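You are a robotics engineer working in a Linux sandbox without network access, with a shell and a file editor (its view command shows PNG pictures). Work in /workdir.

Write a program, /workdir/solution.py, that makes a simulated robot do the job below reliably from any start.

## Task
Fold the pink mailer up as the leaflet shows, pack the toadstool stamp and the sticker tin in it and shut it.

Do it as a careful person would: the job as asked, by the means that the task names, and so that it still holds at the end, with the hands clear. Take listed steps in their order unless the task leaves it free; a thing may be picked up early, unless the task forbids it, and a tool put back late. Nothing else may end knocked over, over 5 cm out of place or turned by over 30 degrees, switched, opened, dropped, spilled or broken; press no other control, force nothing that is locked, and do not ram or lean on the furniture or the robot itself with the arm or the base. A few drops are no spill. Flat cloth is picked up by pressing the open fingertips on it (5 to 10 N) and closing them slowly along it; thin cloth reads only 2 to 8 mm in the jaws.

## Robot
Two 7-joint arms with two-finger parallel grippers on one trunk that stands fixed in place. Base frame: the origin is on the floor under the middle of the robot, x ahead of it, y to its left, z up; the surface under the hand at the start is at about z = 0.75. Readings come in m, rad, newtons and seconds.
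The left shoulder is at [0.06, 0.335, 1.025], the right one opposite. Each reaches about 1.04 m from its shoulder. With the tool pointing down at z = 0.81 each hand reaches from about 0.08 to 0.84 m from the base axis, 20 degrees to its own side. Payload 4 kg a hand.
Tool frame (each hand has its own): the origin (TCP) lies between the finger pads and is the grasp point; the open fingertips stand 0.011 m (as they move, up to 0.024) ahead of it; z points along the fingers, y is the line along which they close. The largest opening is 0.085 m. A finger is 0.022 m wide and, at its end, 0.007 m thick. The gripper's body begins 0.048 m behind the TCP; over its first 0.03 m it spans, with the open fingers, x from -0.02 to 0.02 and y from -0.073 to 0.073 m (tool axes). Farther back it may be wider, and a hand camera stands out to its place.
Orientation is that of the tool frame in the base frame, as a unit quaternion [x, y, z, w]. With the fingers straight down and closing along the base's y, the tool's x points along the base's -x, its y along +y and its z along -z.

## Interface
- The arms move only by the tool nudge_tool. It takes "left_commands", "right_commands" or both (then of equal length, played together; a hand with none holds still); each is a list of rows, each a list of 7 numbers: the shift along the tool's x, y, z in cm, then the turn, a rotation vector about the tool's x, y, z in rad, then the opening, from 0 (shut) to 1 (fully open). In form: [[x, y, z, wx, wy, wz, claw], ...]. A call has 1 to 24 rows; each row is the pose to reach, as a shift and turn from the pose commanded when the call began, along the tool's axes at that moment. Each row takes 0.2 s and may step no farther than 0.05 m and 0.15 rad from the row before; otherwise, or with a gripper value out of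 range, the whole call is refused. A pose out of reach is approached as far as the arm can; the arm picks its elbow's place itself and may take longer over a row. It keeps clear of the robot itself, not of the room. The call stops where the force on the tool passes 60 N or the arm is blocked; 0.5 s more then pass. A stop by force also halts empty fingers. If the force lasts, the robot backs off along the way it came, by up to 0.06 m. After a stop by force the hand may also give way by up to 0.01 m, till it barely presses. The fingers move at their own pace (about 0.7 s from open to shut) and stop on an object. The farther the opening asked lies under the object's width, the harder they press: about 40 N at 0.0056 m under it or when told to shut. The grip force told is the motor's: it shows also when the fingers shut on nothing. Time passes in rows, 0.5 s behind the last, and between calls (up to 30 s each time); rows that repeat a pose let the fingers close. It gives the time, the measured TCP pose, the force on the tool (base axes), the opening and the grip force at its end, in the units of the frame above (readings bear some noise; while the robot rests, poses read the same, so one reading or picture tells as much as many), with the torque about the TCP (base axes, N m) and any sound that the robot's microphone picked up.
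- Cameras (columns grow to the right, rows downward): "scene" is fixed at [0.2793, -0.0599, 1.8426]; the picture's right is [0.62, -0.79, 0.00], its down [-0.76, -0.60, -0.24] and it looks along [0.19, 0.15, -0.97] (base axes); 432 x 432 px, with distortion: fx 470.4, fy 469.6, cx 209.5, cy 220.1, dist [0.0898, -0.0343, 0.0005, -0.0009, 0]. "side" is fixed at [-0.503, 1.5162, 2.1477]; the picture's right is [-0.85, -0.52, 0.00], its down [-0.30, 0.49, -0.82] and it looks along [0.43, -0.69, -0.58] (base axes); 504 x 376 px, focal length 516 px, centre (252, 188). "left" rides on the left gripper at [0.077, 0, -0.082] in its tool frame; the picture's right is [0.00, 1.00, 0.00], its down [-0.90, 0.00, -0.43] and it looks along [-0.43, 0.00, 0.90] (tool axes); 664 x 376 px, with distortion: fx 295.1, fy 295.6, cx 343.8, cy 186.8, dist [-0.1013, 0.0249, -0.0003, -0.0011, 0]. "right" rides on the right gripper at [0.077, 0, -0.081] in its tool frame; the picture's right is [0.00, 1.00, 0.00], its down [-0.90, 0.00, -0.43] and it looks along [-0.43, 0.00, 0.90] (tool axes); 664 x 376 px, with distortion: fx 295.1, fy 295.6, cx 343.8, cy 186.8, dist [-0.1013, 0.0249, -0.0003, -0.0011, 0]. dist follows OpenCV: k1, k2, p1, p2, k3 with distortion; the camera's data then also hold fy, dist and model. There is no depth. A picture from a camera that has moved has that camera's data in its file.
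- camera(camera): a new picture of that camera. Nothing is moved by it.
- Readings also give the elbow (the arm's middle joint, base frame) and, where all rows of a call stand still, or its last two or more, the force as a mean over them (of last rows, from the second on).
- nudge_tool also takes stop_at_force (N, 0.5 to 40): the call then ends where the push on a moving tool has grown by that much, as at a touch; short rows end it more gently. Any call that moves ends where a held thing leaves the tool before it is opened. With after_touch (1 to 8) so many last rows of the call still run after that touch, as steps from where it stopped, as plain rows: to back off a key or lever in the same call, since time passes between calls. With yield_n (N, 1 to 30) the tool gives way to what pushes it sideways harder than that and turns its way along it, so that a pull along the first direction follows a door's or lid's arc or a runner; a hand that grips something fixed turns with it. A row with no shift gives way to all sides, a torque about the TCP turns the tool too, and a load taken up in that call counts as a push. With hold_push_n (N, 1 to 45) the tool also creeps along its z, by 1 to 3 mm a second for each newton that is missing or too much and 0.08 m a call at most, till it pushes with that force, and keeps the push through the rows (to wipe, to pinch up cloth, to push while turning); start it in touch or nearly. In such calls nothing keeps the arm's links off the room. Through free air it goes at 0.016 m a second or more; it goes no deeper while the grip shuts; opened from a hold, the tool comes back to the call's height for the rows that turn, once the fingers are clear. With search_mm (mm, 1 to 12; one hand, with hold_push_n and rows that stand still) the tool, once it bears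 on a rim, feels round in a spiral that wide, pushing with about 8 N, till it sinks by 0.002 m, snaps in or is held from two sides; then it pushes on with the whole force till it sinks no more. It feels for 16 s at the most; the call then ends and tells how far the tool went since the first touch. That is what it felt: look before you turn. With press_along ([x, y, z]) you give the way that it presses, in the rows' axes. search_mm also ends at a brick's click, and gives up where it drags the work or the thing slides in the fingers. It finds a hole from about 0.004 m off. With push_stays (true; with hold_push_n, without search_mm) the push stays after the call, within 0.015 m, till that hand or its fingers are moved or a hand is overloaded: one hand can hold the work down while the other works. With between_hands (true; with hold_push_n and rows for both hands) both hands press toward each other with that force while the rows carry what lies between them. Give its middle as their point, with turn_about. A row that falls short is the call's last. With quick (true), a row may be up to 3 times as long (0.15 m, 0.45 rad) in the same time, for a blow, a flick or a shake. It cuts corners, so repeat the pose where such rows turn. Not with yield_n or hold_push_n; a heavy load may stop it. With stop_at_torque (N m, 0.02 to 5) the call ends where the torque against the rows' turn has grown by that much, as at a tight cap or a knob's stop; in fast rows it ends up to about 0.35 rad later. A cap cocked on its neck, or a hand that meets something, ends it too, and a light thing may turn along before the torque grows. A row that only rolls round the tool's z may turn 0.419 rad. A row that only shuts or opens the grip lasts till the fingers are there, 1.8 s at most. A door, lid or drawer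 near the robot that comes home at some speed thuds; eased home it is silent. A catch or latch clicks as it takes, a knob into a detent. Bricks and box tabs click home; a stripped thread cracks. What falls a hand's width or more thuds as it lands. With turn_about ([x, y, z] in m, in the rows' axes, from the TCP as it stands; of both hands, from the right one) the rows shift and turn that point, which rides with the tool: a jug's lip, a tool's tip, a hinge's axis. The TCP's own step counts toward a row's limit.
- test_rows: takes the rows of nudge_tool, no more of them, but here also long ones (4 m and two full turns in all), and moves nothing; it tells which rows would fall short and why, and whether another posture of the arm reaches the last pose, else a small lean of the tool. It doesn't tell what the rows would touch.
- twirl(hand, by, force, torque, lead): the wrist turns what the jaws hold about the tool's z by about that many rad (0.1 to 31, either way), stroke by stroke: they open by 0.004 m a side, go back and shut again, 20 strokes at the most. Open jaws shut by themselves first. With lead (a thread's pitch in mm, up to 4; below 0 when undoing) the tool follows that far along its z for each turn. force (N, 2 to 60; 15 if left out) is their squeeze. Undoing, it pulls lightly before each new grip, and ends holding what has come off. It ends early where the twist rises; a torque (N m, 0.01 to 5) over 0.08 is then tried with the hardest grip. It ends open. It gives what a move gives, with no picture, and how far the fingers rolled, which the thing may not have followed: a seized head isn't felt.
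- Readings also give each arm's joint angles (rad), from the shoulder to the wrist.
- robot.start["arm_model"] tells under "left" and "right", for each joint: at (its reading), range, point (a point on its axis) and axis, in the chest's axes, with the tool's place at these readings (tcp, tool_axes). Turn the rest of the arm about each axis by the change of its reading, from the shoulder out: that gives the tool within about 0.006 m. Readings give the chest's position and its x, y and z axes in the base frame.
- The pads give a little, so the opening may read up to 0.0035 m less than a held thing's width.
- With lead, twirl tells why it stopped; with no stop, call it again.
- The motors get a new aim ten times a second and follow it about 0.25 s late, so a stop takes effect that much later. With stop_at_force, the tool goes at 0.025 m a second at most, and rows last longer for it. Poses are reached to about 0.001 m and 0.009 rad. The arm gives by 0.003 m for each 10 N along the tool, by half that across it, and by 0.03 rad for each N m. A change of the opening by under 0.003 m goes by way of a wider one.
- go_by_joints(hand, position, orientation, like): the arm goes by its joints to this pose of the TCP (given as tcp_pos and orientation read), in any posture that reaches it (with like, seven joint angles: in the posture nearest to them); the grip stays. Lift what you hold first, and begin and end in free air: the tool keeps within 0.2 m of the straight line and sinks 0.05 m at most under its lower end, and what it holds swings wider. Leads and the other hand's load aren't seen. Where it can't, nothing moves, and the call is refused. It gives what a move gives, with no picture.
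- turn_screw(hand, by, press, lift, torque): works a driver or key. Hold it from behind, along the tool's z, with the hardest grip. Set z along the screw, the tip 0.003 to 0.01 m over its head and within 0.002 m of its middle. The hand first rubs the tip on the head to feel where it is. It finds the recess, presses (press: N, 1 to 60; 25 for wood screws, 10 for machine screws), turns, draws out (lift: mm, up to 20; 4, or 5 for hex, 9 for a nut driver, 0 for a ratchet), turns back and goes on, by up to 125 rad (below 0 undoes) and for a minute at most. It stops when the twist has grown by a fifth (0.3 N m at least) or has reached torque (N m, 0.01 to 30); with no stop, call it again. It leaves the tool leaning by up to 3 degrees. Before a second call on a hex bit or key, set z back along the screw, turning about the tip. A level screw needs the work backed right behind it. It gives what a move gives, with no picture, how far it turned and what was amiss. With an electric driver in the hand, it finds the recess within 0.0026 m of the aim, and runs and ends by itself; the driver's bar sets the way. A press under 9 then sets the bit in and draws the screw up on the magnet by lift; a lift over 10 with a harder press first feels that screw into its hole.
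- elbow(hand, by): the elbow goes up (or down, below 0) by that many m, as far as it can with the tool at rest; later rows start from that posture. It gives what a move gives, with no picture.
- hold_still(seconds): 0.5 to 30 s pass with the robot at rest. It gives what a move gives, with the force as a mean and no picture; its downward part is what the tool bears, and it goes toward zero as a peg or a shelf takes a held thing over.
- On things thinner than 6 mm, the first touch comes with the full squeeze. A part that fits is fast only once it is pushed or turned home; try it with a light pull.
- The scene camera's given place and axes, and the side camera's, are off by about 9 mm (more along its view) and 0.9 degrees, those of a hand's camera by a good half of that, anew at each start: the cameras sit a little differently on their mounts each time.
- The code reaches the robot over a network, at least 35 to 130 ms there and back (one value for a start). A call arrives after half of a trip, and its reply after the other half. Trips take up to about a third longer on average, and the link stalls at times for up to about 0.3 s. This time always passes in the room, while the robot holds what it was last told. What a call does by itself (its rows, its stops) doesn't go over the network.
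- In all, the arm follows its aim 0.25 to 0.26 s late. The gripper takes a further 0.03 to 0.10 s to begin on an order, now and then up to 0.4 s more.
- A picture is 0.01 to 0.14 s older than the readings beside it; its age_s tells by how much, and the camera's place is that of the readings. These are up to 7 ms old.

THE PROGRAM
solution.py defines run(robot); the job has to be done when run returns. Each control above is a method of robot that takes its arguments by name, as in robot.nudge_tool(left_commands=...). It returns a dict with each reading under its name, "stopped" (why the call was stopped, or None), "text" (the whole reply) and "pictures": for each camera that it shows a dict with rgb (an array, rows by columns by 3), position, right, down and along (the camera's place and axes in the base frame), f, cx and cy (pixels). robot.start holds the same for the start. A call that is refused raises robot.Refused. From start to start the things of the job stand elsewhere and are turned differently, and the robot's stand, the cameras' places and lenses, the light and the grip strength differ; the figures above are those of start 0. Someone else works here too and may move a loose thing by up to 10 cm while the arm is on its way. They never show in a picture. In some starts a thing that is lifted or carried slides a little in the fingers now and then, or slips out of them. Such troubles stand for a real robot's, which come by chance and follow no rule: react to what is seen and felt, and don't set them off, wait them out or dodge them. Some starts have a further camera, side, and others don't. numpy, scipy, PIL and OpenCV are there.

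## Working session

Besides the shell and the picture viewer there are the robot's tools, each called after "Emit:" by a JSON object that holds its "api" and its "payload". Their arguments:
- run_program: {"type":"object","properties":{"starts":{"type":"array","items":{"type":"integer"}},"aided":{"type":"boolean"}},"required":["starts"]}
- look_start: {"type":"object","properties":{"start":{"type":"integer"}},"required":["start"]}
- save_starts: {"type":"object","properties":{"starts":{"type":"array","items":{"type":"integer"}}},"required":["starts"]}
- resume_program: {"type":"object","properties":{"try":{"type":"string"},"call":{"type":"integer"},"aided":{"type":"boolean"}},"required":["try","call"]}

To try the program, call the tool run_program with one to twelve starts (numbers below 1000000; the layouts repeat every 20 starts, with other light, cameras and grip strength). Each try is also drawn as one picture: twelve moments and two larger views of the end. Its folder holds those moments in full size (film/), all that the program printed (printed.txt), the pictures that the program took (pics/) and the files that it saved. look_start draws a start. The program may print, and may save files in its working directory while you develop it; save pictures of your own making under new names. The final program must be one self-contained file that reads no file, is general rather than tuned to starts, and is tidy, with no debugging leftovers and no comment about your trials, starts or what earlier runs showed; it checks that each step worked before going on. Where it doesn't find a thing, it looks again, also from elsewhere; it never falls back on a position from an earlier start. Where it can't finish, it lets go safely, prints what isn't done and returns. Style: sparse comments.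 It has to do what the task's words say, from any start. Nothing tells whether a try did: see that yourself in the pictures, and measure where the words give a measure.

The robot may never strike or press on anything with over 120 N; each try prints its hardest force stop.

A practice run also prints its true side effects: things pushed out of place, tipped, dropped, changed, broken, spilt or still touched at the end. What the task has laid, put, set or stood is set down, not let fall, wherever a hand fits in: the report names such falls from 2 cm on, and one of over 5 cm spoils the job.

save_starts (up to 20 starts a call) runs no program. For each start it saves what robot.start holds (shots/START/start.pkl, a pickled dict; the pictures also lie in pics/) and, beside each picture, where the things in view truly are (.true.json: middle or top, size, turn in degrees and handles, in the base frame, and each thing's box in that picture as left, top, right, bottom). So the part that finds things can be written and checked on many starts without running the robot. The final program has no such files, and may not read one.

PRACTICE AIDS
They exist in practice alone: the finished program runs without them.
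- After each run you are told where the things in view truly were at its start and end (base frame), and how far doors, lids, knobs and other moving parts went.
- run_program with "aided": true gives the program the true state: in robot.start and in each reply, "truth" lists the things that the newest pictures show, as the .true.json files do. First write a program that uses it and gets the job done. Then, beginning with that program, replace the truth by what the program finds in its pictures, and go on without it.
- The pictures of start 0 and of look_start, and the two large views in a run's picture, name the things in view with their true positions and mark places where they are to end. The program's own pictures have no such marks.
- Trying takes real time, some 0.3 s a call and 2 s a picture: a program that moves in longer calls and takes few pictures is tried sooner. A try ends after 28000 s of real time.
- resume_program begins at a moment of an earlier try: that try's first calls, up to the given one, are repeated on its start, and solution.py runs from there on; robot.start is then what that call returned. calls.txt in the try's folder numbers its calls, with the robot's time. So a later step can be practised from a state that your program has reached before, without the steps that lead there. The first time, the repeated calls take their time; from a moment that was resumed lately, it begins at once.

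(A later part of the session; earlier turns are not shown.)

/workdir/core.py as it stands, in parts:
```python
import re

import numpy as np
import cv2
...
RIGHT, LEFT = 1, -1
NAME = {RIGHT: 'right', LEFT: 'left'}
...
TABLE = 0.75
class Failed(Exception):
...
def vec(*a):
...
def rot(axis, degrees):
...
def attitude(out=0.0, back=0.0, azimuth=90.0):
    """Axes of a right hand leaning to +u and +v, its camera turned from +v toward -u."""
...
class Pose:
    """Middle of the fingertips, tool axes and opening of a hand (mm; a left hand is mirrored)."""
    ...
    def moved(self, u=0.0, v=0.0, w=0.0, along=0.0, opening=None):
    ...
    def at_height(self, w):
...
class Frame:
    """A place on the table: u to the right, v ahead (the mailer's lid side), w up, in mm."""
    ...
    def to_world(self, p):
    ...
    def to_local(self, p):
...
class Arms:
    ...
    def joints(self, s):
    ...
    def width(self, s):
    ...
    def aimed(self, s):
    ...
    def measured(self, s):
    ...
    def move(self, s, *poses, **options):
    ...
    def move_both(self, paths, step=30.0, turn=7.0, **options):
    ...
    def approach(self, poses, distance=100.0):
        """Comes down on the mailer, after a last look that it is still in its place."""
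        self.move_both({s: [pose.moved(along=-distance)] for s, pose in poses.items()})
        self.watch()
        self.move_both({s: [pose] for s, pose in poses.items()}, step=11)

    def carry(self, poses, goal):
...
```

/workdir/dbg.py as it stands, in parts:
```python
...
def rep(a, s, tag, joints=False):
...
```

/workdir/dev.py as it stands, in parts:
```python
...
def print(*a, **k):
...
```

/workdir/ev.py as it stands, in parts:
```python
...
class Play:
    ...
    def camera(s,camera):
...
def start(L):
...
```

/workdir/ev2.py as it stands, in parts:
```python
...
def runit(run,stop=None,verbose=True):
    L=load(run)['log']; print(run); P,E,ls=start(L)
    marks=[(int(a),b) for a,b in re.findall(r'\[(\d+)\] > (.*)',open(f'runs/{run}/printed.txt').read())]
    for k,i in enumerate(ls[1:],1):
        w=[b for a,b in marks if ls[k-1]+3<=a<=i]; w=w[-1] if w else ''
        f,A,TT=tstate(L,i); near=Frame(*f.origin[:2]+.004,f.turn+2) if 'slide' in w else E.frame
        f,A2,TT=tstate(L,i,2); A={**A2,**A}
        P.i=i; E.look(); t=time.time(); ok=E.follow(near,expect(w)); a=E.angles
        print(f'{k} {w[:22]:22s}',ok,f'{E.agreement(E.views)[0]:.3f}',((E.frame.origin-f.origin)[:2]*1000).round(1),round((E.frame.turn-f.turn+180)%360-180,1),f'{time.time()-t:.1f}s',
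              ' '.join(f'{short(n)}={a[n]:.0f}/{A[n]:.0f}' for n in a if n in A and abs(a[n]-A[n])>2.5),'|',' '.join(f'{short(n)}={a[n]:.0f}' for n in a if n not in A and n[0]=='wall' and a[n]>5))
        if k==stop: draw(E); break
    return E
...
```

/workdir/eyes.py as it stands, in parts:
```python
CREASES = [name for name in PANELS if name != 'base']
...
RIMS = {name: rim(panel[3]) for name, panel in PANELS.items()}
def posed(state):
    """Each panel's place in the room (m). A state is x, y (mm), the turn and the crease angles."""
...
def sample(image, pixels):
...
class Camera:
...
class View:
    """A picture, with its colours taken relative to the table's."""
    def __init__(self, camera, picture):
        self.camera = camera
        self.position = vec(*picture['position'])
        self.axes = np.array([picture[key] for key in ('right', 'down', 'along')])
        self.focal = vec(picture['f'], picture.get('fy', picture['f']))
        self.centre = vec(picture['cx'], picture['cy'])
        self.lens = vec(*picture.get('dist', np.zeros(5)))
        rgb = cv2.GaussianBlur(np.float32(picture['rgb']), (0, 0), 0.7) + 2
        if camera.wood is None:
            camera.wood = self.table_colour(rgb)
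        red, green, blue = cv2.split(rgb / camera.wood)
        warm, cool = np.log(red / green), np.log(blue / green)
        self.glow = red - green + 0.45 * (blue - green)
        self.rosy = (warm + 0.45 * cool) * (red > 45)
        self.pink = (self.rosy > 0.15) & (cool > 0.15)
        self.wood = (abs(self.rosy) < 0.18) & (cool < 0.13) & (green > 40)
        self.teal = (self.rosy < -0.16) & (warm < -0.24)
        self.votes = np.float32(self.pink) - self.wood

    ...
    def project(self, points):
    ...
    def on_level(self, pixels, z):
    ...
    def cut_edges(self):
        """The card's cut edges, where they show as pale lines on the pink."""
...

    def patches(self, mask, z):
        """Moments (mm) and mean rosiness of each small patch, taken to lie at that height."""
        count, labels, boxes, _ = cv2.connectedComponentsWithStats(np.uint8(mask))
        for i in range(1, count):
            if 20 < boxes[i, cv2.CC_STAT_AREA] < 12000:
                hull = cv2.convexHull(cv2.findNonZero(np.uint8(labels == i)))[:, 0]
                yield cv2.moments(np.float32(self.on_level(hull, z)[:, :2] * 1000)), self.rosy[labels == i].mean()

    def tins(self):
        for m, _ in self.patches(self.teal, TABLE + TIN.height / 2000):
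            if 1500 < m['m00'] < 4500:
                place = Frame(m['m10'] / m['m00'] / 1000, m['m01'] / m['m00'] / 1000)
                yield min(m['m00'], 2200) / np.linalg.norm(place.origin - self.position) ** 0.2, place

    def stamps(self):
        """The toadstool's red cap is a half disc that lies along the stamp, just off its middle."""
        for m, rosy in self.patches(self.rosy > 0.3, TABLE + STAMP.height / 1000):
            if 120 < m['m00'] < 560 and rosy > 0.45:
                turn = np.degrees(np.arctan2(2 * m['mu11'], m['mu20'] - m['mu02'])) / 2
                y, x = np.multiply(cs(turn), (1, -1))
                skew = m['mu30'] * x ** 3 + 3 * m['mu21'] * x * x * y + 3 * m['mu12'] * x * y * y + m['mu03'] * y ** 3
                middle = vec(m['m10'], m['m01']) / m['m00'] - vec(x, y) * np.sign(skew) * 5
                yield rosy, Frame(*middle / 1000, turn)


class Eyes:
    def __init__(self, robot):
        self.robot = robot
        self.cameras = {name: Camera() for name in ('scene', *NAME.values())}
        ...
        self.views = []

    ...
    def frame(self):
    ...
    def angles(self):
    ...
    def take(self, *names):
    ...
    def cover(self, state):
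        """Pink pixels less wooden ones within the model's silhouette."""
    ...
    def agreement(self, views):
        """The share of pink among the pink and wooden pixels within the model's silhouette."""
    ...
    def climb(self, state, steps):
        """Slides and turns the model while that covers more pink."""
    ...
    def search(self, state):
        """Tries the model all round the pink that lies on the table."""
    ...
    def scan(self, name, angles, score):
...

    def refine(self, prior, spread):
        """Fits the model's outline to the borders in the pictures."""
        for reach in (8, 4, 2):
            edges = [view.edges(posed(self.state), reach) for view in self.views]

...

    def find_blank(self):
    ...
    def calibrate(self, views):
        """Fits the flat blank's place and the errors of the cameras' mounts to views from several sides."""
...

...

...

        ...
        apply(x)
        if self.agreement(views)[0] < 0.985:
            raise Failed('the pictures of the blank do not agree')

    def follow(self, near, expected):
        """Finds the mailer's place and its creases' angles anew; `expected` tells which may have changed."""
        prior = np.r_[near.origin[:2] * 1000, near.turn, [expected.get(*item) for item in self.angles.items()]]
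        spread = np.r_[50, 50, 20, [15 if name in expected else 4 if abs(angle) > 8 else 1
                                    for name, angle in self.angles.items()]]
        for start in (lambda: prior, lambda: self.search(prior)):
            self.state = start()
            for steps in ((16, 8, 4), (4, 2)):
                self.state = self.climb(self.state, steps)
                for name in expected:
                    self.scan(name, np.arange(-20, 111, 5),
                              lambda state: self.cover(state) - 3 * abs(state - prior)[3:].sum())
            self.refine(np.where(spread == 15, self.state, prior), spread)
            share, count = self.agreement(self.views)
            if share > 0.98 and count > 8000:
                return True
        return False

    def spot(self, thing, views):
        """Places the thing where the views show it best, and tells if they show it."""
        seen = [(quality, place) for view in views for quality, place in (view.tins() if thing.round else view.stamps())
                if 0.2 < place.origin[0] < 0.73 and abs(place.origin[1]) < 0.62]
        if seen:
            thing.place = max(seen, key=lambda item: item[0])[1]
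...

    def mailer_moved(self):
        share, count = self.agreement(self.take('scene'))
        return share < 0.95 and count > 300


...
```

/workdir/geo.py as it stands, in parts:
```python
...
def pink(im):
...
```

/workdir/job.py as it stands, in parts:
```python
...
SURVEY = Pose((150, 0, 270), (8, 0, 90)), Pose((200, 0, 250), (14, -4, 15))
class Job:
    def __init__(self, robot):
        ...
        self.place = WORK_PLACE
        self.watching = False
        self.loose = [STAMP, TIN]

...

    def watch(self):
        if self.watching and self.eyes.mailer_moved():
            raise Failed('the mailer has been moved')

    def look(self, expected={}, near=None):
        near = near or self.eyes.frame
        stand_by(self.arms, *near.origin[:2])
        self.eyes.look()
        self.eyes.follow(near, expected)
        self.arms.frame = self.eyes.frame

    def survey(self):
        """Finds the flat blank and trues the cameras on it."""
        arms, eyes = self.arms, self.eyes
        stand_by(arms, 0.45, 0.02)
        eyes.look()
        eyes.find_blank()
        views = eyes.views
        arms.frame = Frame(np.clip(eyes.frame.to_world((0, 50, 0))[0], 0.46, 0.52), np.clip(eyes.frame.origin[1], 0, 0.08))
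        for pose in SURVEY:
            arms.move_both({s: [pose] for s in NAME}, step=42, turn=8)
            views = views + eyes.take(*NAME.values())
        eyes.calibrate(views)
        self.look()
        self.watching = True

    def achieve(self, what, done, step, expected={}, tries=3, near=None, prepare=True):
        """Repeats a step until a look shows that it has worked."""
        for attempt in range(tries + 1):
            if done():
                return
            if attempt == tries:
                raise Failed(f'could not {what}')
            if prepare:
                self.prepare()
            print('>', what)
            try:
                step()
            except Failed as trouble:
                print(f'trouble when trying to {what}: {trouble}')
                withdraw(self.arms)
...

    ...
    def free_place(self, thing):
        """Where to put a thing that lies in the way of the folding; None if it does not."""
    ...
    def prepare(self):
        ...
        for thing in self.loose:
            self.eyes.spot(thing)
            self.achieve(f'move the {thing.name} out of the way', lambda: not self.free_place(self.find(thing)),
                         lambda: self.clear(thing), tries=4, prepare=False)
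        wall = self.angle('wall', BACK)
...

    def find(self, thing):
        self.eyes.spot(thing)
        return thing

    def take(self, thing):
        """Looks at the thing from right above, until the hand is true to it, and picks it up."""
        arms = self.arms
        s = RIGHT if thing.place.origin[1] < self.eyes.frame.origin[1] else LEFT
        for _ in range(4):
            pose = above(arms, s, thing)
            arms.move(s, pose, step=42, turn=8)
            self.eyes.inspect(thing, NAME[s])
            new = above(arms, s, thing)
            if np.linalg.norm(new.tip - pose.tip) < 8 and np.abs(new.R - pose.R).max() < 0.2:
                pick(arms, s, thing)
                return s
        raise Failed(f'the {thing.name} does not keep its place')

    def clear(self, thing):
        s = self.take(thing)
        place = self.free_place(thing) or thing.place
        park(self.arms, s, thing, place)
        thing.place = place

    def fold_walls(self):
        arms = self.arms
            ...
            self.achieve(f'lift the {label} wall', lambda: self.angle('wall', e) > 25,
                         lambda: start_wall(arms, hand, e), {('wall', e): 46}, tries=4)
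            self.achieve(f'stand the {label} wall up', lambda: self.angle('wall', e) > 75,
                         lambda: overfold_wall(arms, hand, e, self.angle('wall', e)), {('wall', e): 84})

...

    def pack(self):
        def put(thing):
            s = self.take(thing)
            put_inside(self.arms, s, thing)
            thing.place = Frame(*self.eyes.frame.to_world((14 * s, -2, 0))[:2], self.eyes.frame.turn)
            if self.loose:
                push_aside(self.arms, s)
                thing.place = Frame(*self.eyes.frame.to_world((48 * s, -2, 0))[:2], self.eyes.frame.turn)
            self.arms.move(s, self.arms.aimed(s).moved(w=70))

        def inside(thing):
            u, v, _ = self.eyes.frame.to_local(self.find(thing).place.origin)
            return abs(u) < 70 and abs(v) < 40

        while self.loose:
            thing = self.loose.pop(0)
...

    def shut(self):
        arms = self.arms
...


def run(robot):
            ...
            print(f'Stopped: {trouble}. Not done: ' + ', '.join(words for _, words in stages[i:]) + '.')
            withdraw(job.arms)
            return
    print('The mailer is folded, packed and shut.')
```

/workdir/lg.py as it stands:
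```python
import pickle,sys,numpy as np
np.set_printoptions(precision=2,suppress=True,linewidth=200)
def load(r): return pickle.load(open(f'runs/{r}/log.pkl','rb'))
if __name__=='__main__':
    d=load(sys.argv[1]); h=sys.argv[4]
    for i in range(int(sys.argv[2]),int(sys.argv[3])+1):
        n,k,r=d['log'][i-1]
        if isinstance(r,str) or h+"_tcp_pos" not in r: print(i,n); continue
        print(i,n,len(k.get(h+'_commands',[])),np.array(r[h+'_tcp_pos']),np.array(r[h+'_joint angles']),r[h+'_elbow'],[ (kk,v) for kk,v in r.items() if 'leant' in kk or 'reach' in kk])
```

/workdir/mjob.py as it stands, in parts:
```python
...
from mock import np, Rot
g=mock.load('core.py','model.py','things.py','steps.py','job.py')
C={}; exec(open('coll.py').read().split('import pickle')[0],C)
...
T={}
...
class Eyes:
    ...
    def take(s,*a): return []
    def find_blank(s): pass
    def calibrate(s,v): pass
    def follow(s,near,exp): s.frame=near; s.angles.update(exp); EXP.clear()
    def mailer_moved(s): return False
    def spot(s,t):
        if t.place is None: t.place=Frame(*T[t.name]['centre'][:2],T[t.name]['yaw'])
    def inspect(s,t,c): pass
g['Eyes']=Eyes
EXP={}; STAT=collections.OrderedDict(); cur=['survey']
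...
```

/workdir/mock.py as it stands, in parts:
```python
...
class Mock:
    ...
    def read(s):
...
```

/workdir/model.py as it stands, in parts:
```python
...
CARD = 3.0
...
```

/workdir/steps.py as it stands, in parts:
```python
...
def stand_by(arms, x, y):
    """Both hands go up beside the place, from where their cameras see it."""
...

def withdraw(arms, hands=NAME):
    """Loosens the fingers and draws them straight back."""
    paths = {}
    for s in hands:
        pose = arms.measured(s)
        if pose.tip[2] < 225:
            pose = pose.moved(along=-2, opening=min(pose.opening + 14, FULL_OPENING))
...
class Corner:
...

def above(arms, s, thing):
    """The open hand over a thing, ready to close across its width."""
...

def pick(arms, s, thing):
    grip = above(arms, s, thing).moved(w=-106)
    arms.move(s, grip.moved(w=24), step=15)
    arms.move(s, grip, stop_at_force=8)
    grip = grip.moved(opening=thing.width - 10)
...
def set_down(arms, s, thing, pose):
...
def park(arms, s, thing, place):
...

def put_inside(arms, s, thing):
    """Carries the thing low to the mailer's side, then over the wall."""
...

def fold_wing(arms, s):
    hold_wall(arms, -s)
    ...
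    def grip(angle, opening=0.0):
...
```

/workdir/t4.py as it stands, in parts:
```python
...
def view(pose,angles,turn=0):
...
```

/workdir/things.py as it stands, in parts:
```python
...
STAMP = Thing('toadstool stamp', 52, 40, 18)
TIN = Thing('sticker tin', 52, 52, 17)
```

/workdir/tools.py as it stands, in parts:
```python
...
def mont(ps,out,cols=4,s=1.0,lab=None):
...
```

```bash
cd /workdir && cat > ev4.py <<'E'
from ev import *
import json,glob
rows=[]; crops=[]
def cands(v,p,T,tag):
    t=T.get(STAMP.name)
    if not t: return
    mask=v.rosy>THR; count,labels,boxes,_=cv2.connectedComponentsWithStats(np.uint8(mask)); hit=False
    rgb=cv2.GaussianBlur(np.float32(p['rgb']),(0,0),.7)+2; r,g,b=cv2.split(rgb/v.camera.wood); cool=np.log(b/g)
    for i in range(1,count):
        if 12<boxes[i,4]<3000:
            M=np.uint8(labels==i); hull=cv2.convexHull(cv2.findNonZero(M))[:,0]; m=cv2.moments(np.float32(v.on_level(hull,.768)[:,:2]*1000))
            if not 80<m['m00']<700: continue
            c=vec(m['m10'],m['m01'])/m['m00']/1000
            if not(.2<c[0]<.73 and abs(c[1])<.62): continue
            ring=(cv2.dilate(M,np.ones((7,7)))>0)&(cv2.dilate(M,np.ones((3,3)))==0)
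            ev=np.sqrt(np.linalg.eigvalsh([[m['mu20'],m['mu11']],[m['mu11'],m['mu02']]])/m['m00'])
            ok=np.linalg.norm(c-t['centre'][:2])<.035; hit|=ok
            rows.append((ok,m['m00'],v.rosy[M>0].mean(),v.glow[M>0].mean(),np.median(cool[ring]),np.percentile(r[ring],25)/r[M>0].mean(),ev[0],ev[1],cool[M>0].mean(),tag))
    q=v.project(np.array([t['centre']]))[0].astype(int); h,w=mask.shape
    if not hit and 20<q[0]<w-20 and 20<q[1]<h-20 and tag[0]=='s': crops.append(cv2.resize(p['rgb'][q[1]-20:q[1]+20,q[0]-20:q[0]+20,::-1],(120,120)))
THR=.2
for i in range(20):
    d=pickle.load(open(f'shots/{i}/start.pkl','rb')); T={}
    for f in glob.glob(f'shots/{i}/pics/*.true.json'): T.update({t['name']:t for t in json.load(open(f))['things']})
    for c in ('scene','left','right'): cands(View(Camera(),d['pictures'][c]),d['pictures'][c],T,f's{i}{c[0]}')
for run in ('027_start1','027_start4','027_start15'):
    L=load(run)['log']; T={}; C={c:Camera() for c in ('scene','left','right')}
    for i,(n,k,r) in enumerate(L):
        if isinstance(r,str): continue
        T.update({t['name']:t for t in r.get('truth',[])})
        if n=='camera': p=r['pictures'][k['camera']]; cands(View(C[k['camera']],p),p,T,f'r{run[9:]}.{i}{k["camera"][0]}')
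for ok in (True,False):
    A=np.array([r[1:-1] for r in rows if r[0]==ok]); print(ok,len(A)); print(np.percentile(A,[0,3,25,50,75,97,100],axis=0))
for r in rows:
    if not r[0] and r[5]>.7 and r[6]>2.5 and r[7]<9: print(np.array(r[1:-1]),r[-1])
from tools import mont
mont(crops,'v/a.png',12)
E
python3 ev4.py | head -50
```

```text
True 167
[[ 85.68   0.23  36.57  -0.02   0.18   1.92   3.62   0.03]
 [173.22   0.3   42.44  -0.01   0.28   2.77   4.95   0.04]
 [224.67   0.39  50.79   0.02   1.08   3.13   5.74   0.08]
 [241.36   0.42  56.97   0.04   1.1    3.38   6.04   0.12]
 [263.35   0.46  62.55   0.07   1.11   3.52   6.22   0.17]
 [294.41   0.57  74.06   0.14   1.14   3.74   6.63   0.24]
 [300.95   0.69  75.88   0.18   1.15   3.84   6.98   0.27]]
False 10
[[112.94   0.2   11.65   0.06   0.22   1.15   3.99   0.17]
 [118.82   0.21  14.02   0.06   0.23   1.25   4.32   0.18]
 [171.08   0.26  24.61   0.08   0.4    1.59   6.69   0.21]
 [203.1    0.27  26.47   0.16   1.05   2.68   7.73   0.26]
 [330.43   0.29  28.71   0.24   1.19   3.89   9.38   0.31]
 [408.31   0.3   43.1    0.34   1.31   4.22  10.76   0.36]
 [423.16   0.3   48.21   0.37   1.31   4.23  10.96   0.37]]
[134.72   0.2   48.21   0.37   1.     2.78   3.99   0.37] s11r
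[348.54   0.24  11.65   0.11   1.17   4.23   6.92   0.22] s14s
```

View /workdir/v/a.png

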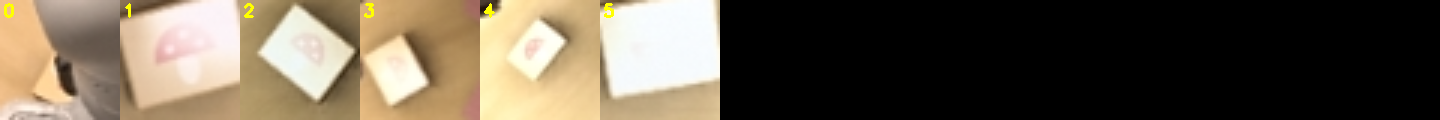

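```bash
cd /workdir && python3 - <<'E'
s=open('eyes.py').read()
a=s.index("    def patches("); b=s.index("class Eyes:")
s=s[:a]+'''    def patches(self, mask, z):
        """The pixels and the moments (mm) of each small patch, taken to lie at that height."""
        count, labels, boxes, _ = cv2.connectedComponentsWithStats(np.uint8(mask))
        for i in range(1, count):
            if 20 < boxes[i, cv2.CC_STAT_AREA] < 12000:
                hull = cv2.convexHull(cv2.findNonZero(np.uint8(labels == i)))[:, 0]
                yield labels == i, cv2.moments(np.float32(self.on_level(hull, z)[:, :2] * 1000))

    def tins(self):
        for patch, m in self.patches(self.teal, TABLE + TIN.height / 2000):
            if 1600 < m['m00'] < 4500:
                yield patch.sum(), Frame(*vec(m['m10'], m['m01']) / m['m00'] / 1000)

    def stamps(self):
        """The toadstool's red cap is a half disc that lies along the stamp, just off its middle."""
        for patch, m in self.patches(self.rosy > 0.2, TABLE + STAMP.height / 1000):
            if not 140 < m['m00'] < 400 or self.glow[patch].mean() < 25 or self.cool[patch].mean() > 0.29:
                continue
            spreads, axes = np.linalg.eigh(np.array([[m['mu20'], m['mu11']], [m['mu11'], m['mu02']]]) / m['m00'])
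            if 6 < spreads[0] < 20 and 21 < spreads[1] < 58:
                x, y = axes[:, 0]
                skew = m['mu30'] * x ** 3 + 3 * m['mu21'] * x * x * y + 3 * m['mu12'] * x * y * y + m['mu03'] * y ** 3
                middle = vec(m['m10'], m['m01']) / m['m00'] - axes[:, 0] * np.sign(skew) * 5
                yield self.glow[patch].sum(), Frame(*middle / 1000, np.degrees(np.arctan2(x, -y)))


'''+s[b:]
s=s.replace("        self.glow = red","        self.cool = cool\n        self.glow = red")
s=s.replace('''    def refine(self''','''    def trace(self, name):
        """Reads a flap's angle off its cut edges, where it stands in front of other pink."""
        lines = [view.cut_edges() for view in self.views]

        def score(state):
            R, t = posed(state)[name]
            points = RIMS[name][0] @ R.T + t
            return sum(sample(line, view.project(points)).sum() for line, view in zip(lines, self.views))
        self.scan(name, np.arange(20, 131, 2), score)

    def refine(self''')
s=s.replace('''            if share > 0.98 and count > 8000:
''','''            if share > 0.98 and count > 8000:
                for name in expected:
                    if name[0] == 'ear' and self.angles[name] > 20:
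                        self.trace(name)
''')
open('eyes.py','w').write(s)
E
python3 ev3.py shots | grep -o "^[0-9]*\|toad[^d]*deg\|FALSE.*\]\]" | tr '\n' ' '; python3 ev2.py 027_start1 027_start15 | grep "ears\|outer w"
```

```text
0 toad 10788.98 [-7.  4.] 1deg 1 toad 2205.16 [ -7. -17.] 1deg 2 toad 8613.43 [-3. -5.] 2deg 3 FALSE toad 2376.65 [0.46 0.2 ]] [FALSE stic 408.00 [ 0.57 -0.35]] toad 7304.66 [-4. -0.] -3deg 4 toad 1676.25 [-2. -7.] -2deg toad 12088.99 [5. 6.] 2deg 5 toad 1869.04 [-11.   8.] 2deg toad 11266.21 [8. 2.] -1deg 6 toad 1519.61 [ -6. -14.] -1deg toad 17185.15 [7. 3.] 2deg 7 toad 1838.93 [-10.  17.] -1deg toad 15633.85 [-3.  6.] -1deg 8 9 toad 2930.40 [19. -7.] -2deg toad 16028.70 [10. -1.] -1deg 10 toad 2050.37 [5. 8.] 2deg toad 14500.55 [-4.  5.] 3deg 11 toad 1655.43 [14. 18.] -1deg toad 13062.25 [8. 4.] 1deg 12 toad 1977.67 [ 0. -2.] 3deg 13 toad 11084.71 [-3. 10.] 1deg 14 15 toad 8622.28 [-10.   1.] -0deg 16 toad 3470.36 [ 1. 15.] -3deg toad 5693.28 [7. 0.] -2deg 17 18 toad 1123.87 [ 7. -1.] 8deg toad 11242.94 [-0.  2.] 1deg toad 8647.06 [-1. -7.] -10deg 19 toad 2066.79 [8. 8.] -3deg 11 fold the right ears in True 1.000 [ 0.2 -0.7] 0.1 6.7s  | wall-=81 wall+=75
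12 fold the left ears in  True 1.000 [ 0.3 -0.6] 0.2 3.7s  | wall-=78 wall+=75
13 lift the right outer w True 1.000 [ 0.3 -0.5] 0.1 2.8s  | wall+=75
14 lift the left outer wa True 1.000 [-0.2 -0.4] 0.1 3.6s  | wall-=78 wall+=75
8 fold the right ears in True 1.000 [-1.4 -0.1] 0.1 2.5s  | wall-=80 wall+=75
9 fold the left ears in  True 1.000 [-1.4 -0.2] 0.2 2.5s  | wall-=80 wall+=75
10 lift the right outer w True 1.000 [-1.1 -0.8] 0.1 3.0s  | wall+=75
11 lift the left outer wa True 1.000 [-1.6 -0.4] 0.1 2.3s  | wall-=80 wall+=75
```

```bash
cd /workdir && python3 - <<'E'
s=open('eyes.py').read()
a=s.index("    def follow("); b=s.index("    def spot(")
s=s[:a]+'''    def follow(self, near, expected):
        """Finds the mailer's place and its creases' angles anew; `expected` tells which may have changed."""
        before = self.state
        prior = np.r_[near.origin[:2] * 1000, near.turn, [expected.get(*item) for item in self.angles.items()]]
        for free, lost in ((expected, False), (expected, True), (CREASES, False)):
            self.state = self.search(prior) if lost else prior
            for steps in ((16, 8, 4), (4, 2)):
                self.state = self.climb(self.state, steps)
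                for name in free:
                    self.scan(name, np.arange(-20, 111, 5),
                              lambda state: self.cover(state) - 3 * abs(state - prior)[3:].sum())
            self.refine(np.r_[50, 50, 20, [15 if name in free else 4 if abs(angle) > 8 else 1
                                           for name, angle in self.angles.items()]])
            share, count = self.agreement(self.views)
            if share > 0.985 and count > 8000:
                for name in expected:
                    if name[0] == 'ear' and self.angles[name] > 20:
                        self.trace(name)
                return True
        self.state = before
        return False

'''+s[b:]
s=s.replace('''    def refine(self, prior, spread):
        """Fits the model's outline to the borders in the pictures."""
''','''    def refine(self, spread):
        """Fits the model's outline to the borders in the pictures."""
        prior = self.state
''')
open('eyes.py','w').write(s)

s=open('core.py').read()
s=s.replace('''        """Comes down on the mailer, after a last look that it is still in its place."""
        self.move_both({s: [pose.moved(along=-distance)] for s, pose in poses.items()})
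        self.watch()
        self.move_both({s: [pose] for s, pose in poses.items()}, step=11)
''','''        """Comes down on the mailer, and looks on the way that it is still in its place."""
        for along, step in ((-distance, 30), (0, 11)):
            self.move_both({s: [pose.moved(along=along)] for s, pose in poses.items()}, step=step)
            self.watch()
''').replace("import re\n","import re\nfrom contextlib import suppress\n")
open('core.py','w').write(s)

s=open('steps.py').read()
s=s.replace('''    """Loosens the fingers and draws them straight back."""
    paths = {}
    for s in hands:
        pose = arms.measured(s)
''','''    """Sets down what the fingers hold, loosens them and draws them straight back."""
    paths = {}
    for s in NAME:
        if arms.width(s) > max(arms.opening[s] + 5, 34) and arms.opening[s] > 25:
            with suppress(Failed):
                arms.move(s, arms.aimed(s).at_height(3), stop_at_force=6)
        pose = arms.measured(s)
''').replace("def withdraw(arms, hands=NAME)","def withdraw(arms)")
a=s.index("def above("); b=s.index("def pick(")
s=s[:a]+'''def above(arms, s, thing, swivel=0.0):
    """The open hand over a thing, ready to close across its width."""
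    u, v, _ = arms.frame.to_local(thing.place.origin)
    azimuth = 120 if thing.round else (s * thing.place.turn + 25) % 180 - 25
    azimuth += swivel if azimuth < 65 else -swivel
    return Pose((s * u, v, 110), (0, 0, azimuth - s * arms.frame.turn), thing.width + 28)


'''+s[b:]
s=s.replace("""    arms.move(s, grip.moved(w=24), step=15)
    arms.move(s, grip, stop_at_force=8)""","""    arms.move(s, grip.moved(w=106), grip.moved(w=24), step=15)
    arms.move(s, grip, stop_at_force=8)""")
a=s.index("def put_inside("); b=s.index("def fold_wing(")
s=s[:a]+'''def put_inside(arms, s, thing, u):
    """Carries the thing low to the mailer's side, then over the wall."""
    held = arms.aimed(s)
    down = Pose((s * u, 0, 3 + CARD), rot(U, 6) @ attitude(0, 0, 180), held.opening)
    beside = Pose((180, -2, 16), (0, 0, 180), held.opening)
    arms.move(s, beside, beside.moved(w=66), down.moved(w=76), down.moved(w=12), step=20, carrying=True)
    set_down(arms, s, thing, down)
    arms.move(s, arms.aimed(s).moved(w=70))


def push_aside(arms, s, thing, goal):
    """Moves a thing in the mailer toward this hand's side of it."""
    u, v, _ = arms.frame.to_local(thing.place.origin)
    start, end = (Pose((at, np.clip(v, -12, 6), 8), (0, -6, 180)) for at in (s * u - 42, goal - thing.width / 2 - 7))
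    arms.approach({s: start.moved(w=20)})
    arms.move(s, start, stop_at_force=8)
    arms.move(s, end, step=8, rest=1); rep(arms, s, 'pushed')
    arms.move(s, end.moved(u=-8), end.moved(u=-8, w=100))


'''+s[b:]
open('steps.py','w').write(s)

s=open('job.py').read()
a=s.index("    def watch("); b=s.index("    def achieve(")
s=s[:a]+'''    def watch(self):
        if self.eyes.mailer_moved():
            raise Failed('the mailer has been moved')

    def look_round(self, found):
        """Looks again from elsewhere until something is found, and tells if it is."""
        arms = self.arms
        if found():
            return True
        arms.frame = Frame(0.48, 0.04)
        for pose in SURVEY:
            arms.move_both({s: [pose] for s in NAME}, step=42, turn=8)
            self.eyes.look()
            if success := found():
                break
        stand_by(arms, 0.48, 0.04)
        arms.frame = self.eyes.frame
        return success

    def look(self, expected={}, near=None):
        near = near or self.eyes.frame
        stand_by(self.arms, *near.origin[:2])
        self.eyes.look()
        if not self.look_round(lambda: self.eyes.follow(near, expected)):
            raise Failed('the mailer cannot be made out')
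        self.arms.frame = self.eyes.frame
        show(self)

    def find(self, thing):
        if not self.look_round(lambda: self.eyes.spot(thing, self.eyes.views)):
            raise Failed(f'the {thing.name} is not to be seen')
        return self.eyes.frame.to_local(thing.place.origin)

    def survey(self):
        """Finds the flat blank and trues the cameras on it."""
        arms, eyes = self.arms, self.eyes
        for _ in range(3):
            stand_by(arms, 0.45, 0.02)
            eyes.look()
            if not self.look_round(eyes.find_blank):
                continue
            views = eyes.views
            x, y, _ = eyes.frame.to_world((0, 50, 0))
            arms.frame = Frame(np.clip(x, 0.46, 0.52), np.clip(y, 0, 0.08))
            for pose in SURVEY:
                arms.move_both({s: [pose] for s in NAME}, step=42, turn=8)
                views = views + eyes.take(*NAME.values())
            if eyes.calibrate(views):
                for thing in self.loose:
                    eyes.spot(thing, views)
                return self.look()
        raise Failed('the flat blank is not to be seen')

'''+s[b:]
s=s.replace("        self.watching = False\n","")
s=s.replace('''            self.eyes.spot(thing)
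            self.achieve(f'move the {thing.name} out of the way', lambda: not self.free_place(self.find(thing)),
                         lambda: self.clear(thing), tries=4, prepare=False)''','''            if not thing.place:
                self.find(thing)

            def clear():
                self.eyes.spot(thing, self.eyes.views)
                return not self.free_place(thing)
            self.achieve(f'move the {thing.name} out of the way', clear, lambda: self.put_away(thing), tries=5, prepare=False)''')
a=s.index("    def find(self, thing):\n        self.eyes.spot(thing)\n"); b=s.index("    def fold_walls(")
s=s[:a]+'''    def take(self, thing):
        """Looks at the thing from right above, or from other sides if it glares, and picks it up."""
        arms = self.arms
        s = RIGHT if thing.place.origin[1] < self.eyes.frame.origin[1] else LEFT
        for swivel, higher in ((0, 0), (70, 20), (35, 110)):
            arms.move(s, above(arms, s, thing, swivel).moved(w=higher), step=42, turn=8)
            if self.eyes.spot(thing, self.eyes.take(NAME[s])):
                pick(arms, s, thing)
                return s
        thing.place = None
        raise Failed(f'the {thing.name} is not where it was')

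    def put_away(self, thing):
        s = self.take(thing)
        place = self.free_place(thing) or thing.place
        park(self.arms, s, thing, place)
        thing.place = place

'''+s[b:]
s=s.replace('''            if not thing.place:
                self.find(thing)

            def clear():
                self.eyes.spot(thing, self.eyes.views)
''','''            def clear():
                if not self.eyes.spot(thing, self.eyes.views) and not thing.place:
                    self.find(thing)
''')
a=s.index("    def pack("); b=s.index("    def shut(")
s=s[:a]+'''    def pack(self):
        """The stamp goes in first and is pushed to the left, which leaves room for the fingers round the tin."""
        def inside(thing):
            u, v, _ = self.find(thing)
            return abs(u) < 70 and abs(v) < 40

        self.loose = []
        self.achieve('pack the stamp', lambda: inside(STAMP),
                     lambda: put_inside(self.arms, self.take(STAMP), STAMP, -14), tries=5)
        self.achieve('make room for the tin', lambda: self.find(STAMP)[0] < -38,
                     lambda: push_aside(self.arms, LEFT, STAMP, 44))
        self.achieve('pack the tin', lambda: inside(TIN),
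                     lambda: put_inside(self.arms, self.take(TIN), TIN, 18), tries=5)

'''+s[b:]
s=s.replace("""{('wall', e): 46}""","""{('wall', e): 43}""").replace("""{('wall', e): 84})""","""{('wall', e): 84, **{('ear', s, e): -15 for s in NAME}})""")
s=s.replace("""            withdraw(job.arms)
""","""            with suppress(Failed, robot.Refused):
                withdraw(job.arms)
""")
open('job.py','w').write(s)
s=open('eyes.py').read()
s=s.replace("""        if self.agreement(views)[0] < 0.985:
            raise Failed('the pictures of the blank do not agree')""","""        return self.agreement(views)[0] > 0.99""")
open('eyes.py','w').write(s)
E
cat >> dbg.py <<'E'
def show(job):
    f = job.eyes.frame
    print(f'SEEN {f.origin[0]*1000:.0f},{f.origin[1]*1000:.0f} {f.turn:.0f}', *[f"{k if isinstance(k, str) else k[0] + ''.join('+' if x > 0 else '-' for x in k[1:])}={v:.0f}" for k, v in job.eyes.angles.items() if abs(v) > 3], f'{job.eyes.agreement(job.eyes.views)[0]:.3f}')
E
python3 - <<'E'
s=open('/workdir/ev2.py').read()
s=s.replace("        P.i=i; E.look()","""        W_=[j for j in range(ls[k-1]+3,i) if L[j][0]=='camera' and L[j][1]['camera']=='scene']
        for j in W_: P.i=j; print('   watch',np.round(E.agreement(E.take('scene')),3).tolist(),end='')
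        P.i=i; E.look()""")
open('/workdir/ev2.py','w').write(s)
s=open('/workdir/mjob.py').read()
s=s.replace("def find_blank(s): pass","def find_blank(s): return True").replace("def calibrate(s,v): pass","def calibrate(s,v): return True").replace("EXP.clear()","EXP.clear(); return True")
s=s.replace("""    def spot(s,t):
        if t.place is None: t.place=Frame(*T[t.name]['centre'][:2],T[t.name]['yaw'])
""","""    def spot(s,t,v):
        if t.place is None: t.place=Frame(*T[t.name]['centre'][:2],T[t.name]['yaw'])
        return True
""").replace("g['Eyes']=Eyes","""g['Eyes']=Eyes; g['show']=lambda j:0
def wrap(n,u):
    o=g[n]
    def f(a,s,t,x): o(a,s,t,x); t.place=Frame(*a.frame.to_world((u(x),0,0))[:2])
    g[n]=f
wrap('put_inside',lambda x:x); wrap('push_aside',lambda x:-x)""")
open('/workdir/mjob.py','w').write(s)
E
python3 ev2.py 027_start1 | grep -o "watch[^]]*]" | tr '\n' ' '; python3 mjob.py 1 CHECK=1 | tail -22
```

```text
watch [1.0, 14851.0] watch [1.0, 13622.0] watch [1.0, 17389.0] watch [1.0, 13279.0] watch [1.0, 12023.0] watch [1.0, 12473.0] watch [1.0, 10928.0] watch [1.0, 11999.0] watch [0.998, 9314.0] watch [1.0, 10552.0] watch [0.999, 8162.0] watch [0.996, 7171.0] watch [0.995, 6983.0] The mailer is folded, packed and shut.
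survey                       elbow=1
slide the mailer within reac r.q4-=0.39
lift the back wall           elbow=1
stand the back wall up       r.ey-=0.14
lift the front wall          l:start_wall:link/wing-=6.0 arms=0.14 hands=6.0 r.ey-=0.05 l:let_go:link/wing-=6.0
stand the front wall up      r.ey-=0.04 hands=24.0
fold the right ears in       elbow=1 r.q7=3.05 r.ey+=0.44 r.ey-=0.13 r.q6-=-0.0
fold the left ears in        l.ey+=0.56 l.q2-=0.17 l.q4+=2.4 l.q6-=-0.15
lift the right outer wall    l:start_side:link/lid=9.0 l:start_side:link/wing-=9.0 elbow=1 l:let_go:link/lid=11.0 l:let_go:link/wing-=10.0
lift the left outer wall     r:start_side:link/lid=9.0 r:start_side:link/tuck=11.0 r:start_side:link/wing+=8.0 l.ey+=0.56 r:let_go:link/lid=9.0 r:let_go:link/tuck=11.0 r:let_go:link/wing+=8.0
click the right inner wall h arms=0.13 hands=15.0
click the left inner wall ho arms=0.16
pack the tin                 r.ey-=0.15
fold the right wing          arms=0.17
fold the left wing           arms=0.17
crease the tuck flap         r.q6-=-1.57 arms=0.2
shut the lid                 r.q6-=-0.46 arms=0.2
time 687 calls 311
```

```bash
cd /workdir && sed -i 's/share < 0.95 and count > 300/share < 0.97 and count > 300/' eyes.py && ./mk.sh "core.py model.py things.py dbg.py eyes.py steps.py job.py"
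```

```text
(no output)
```

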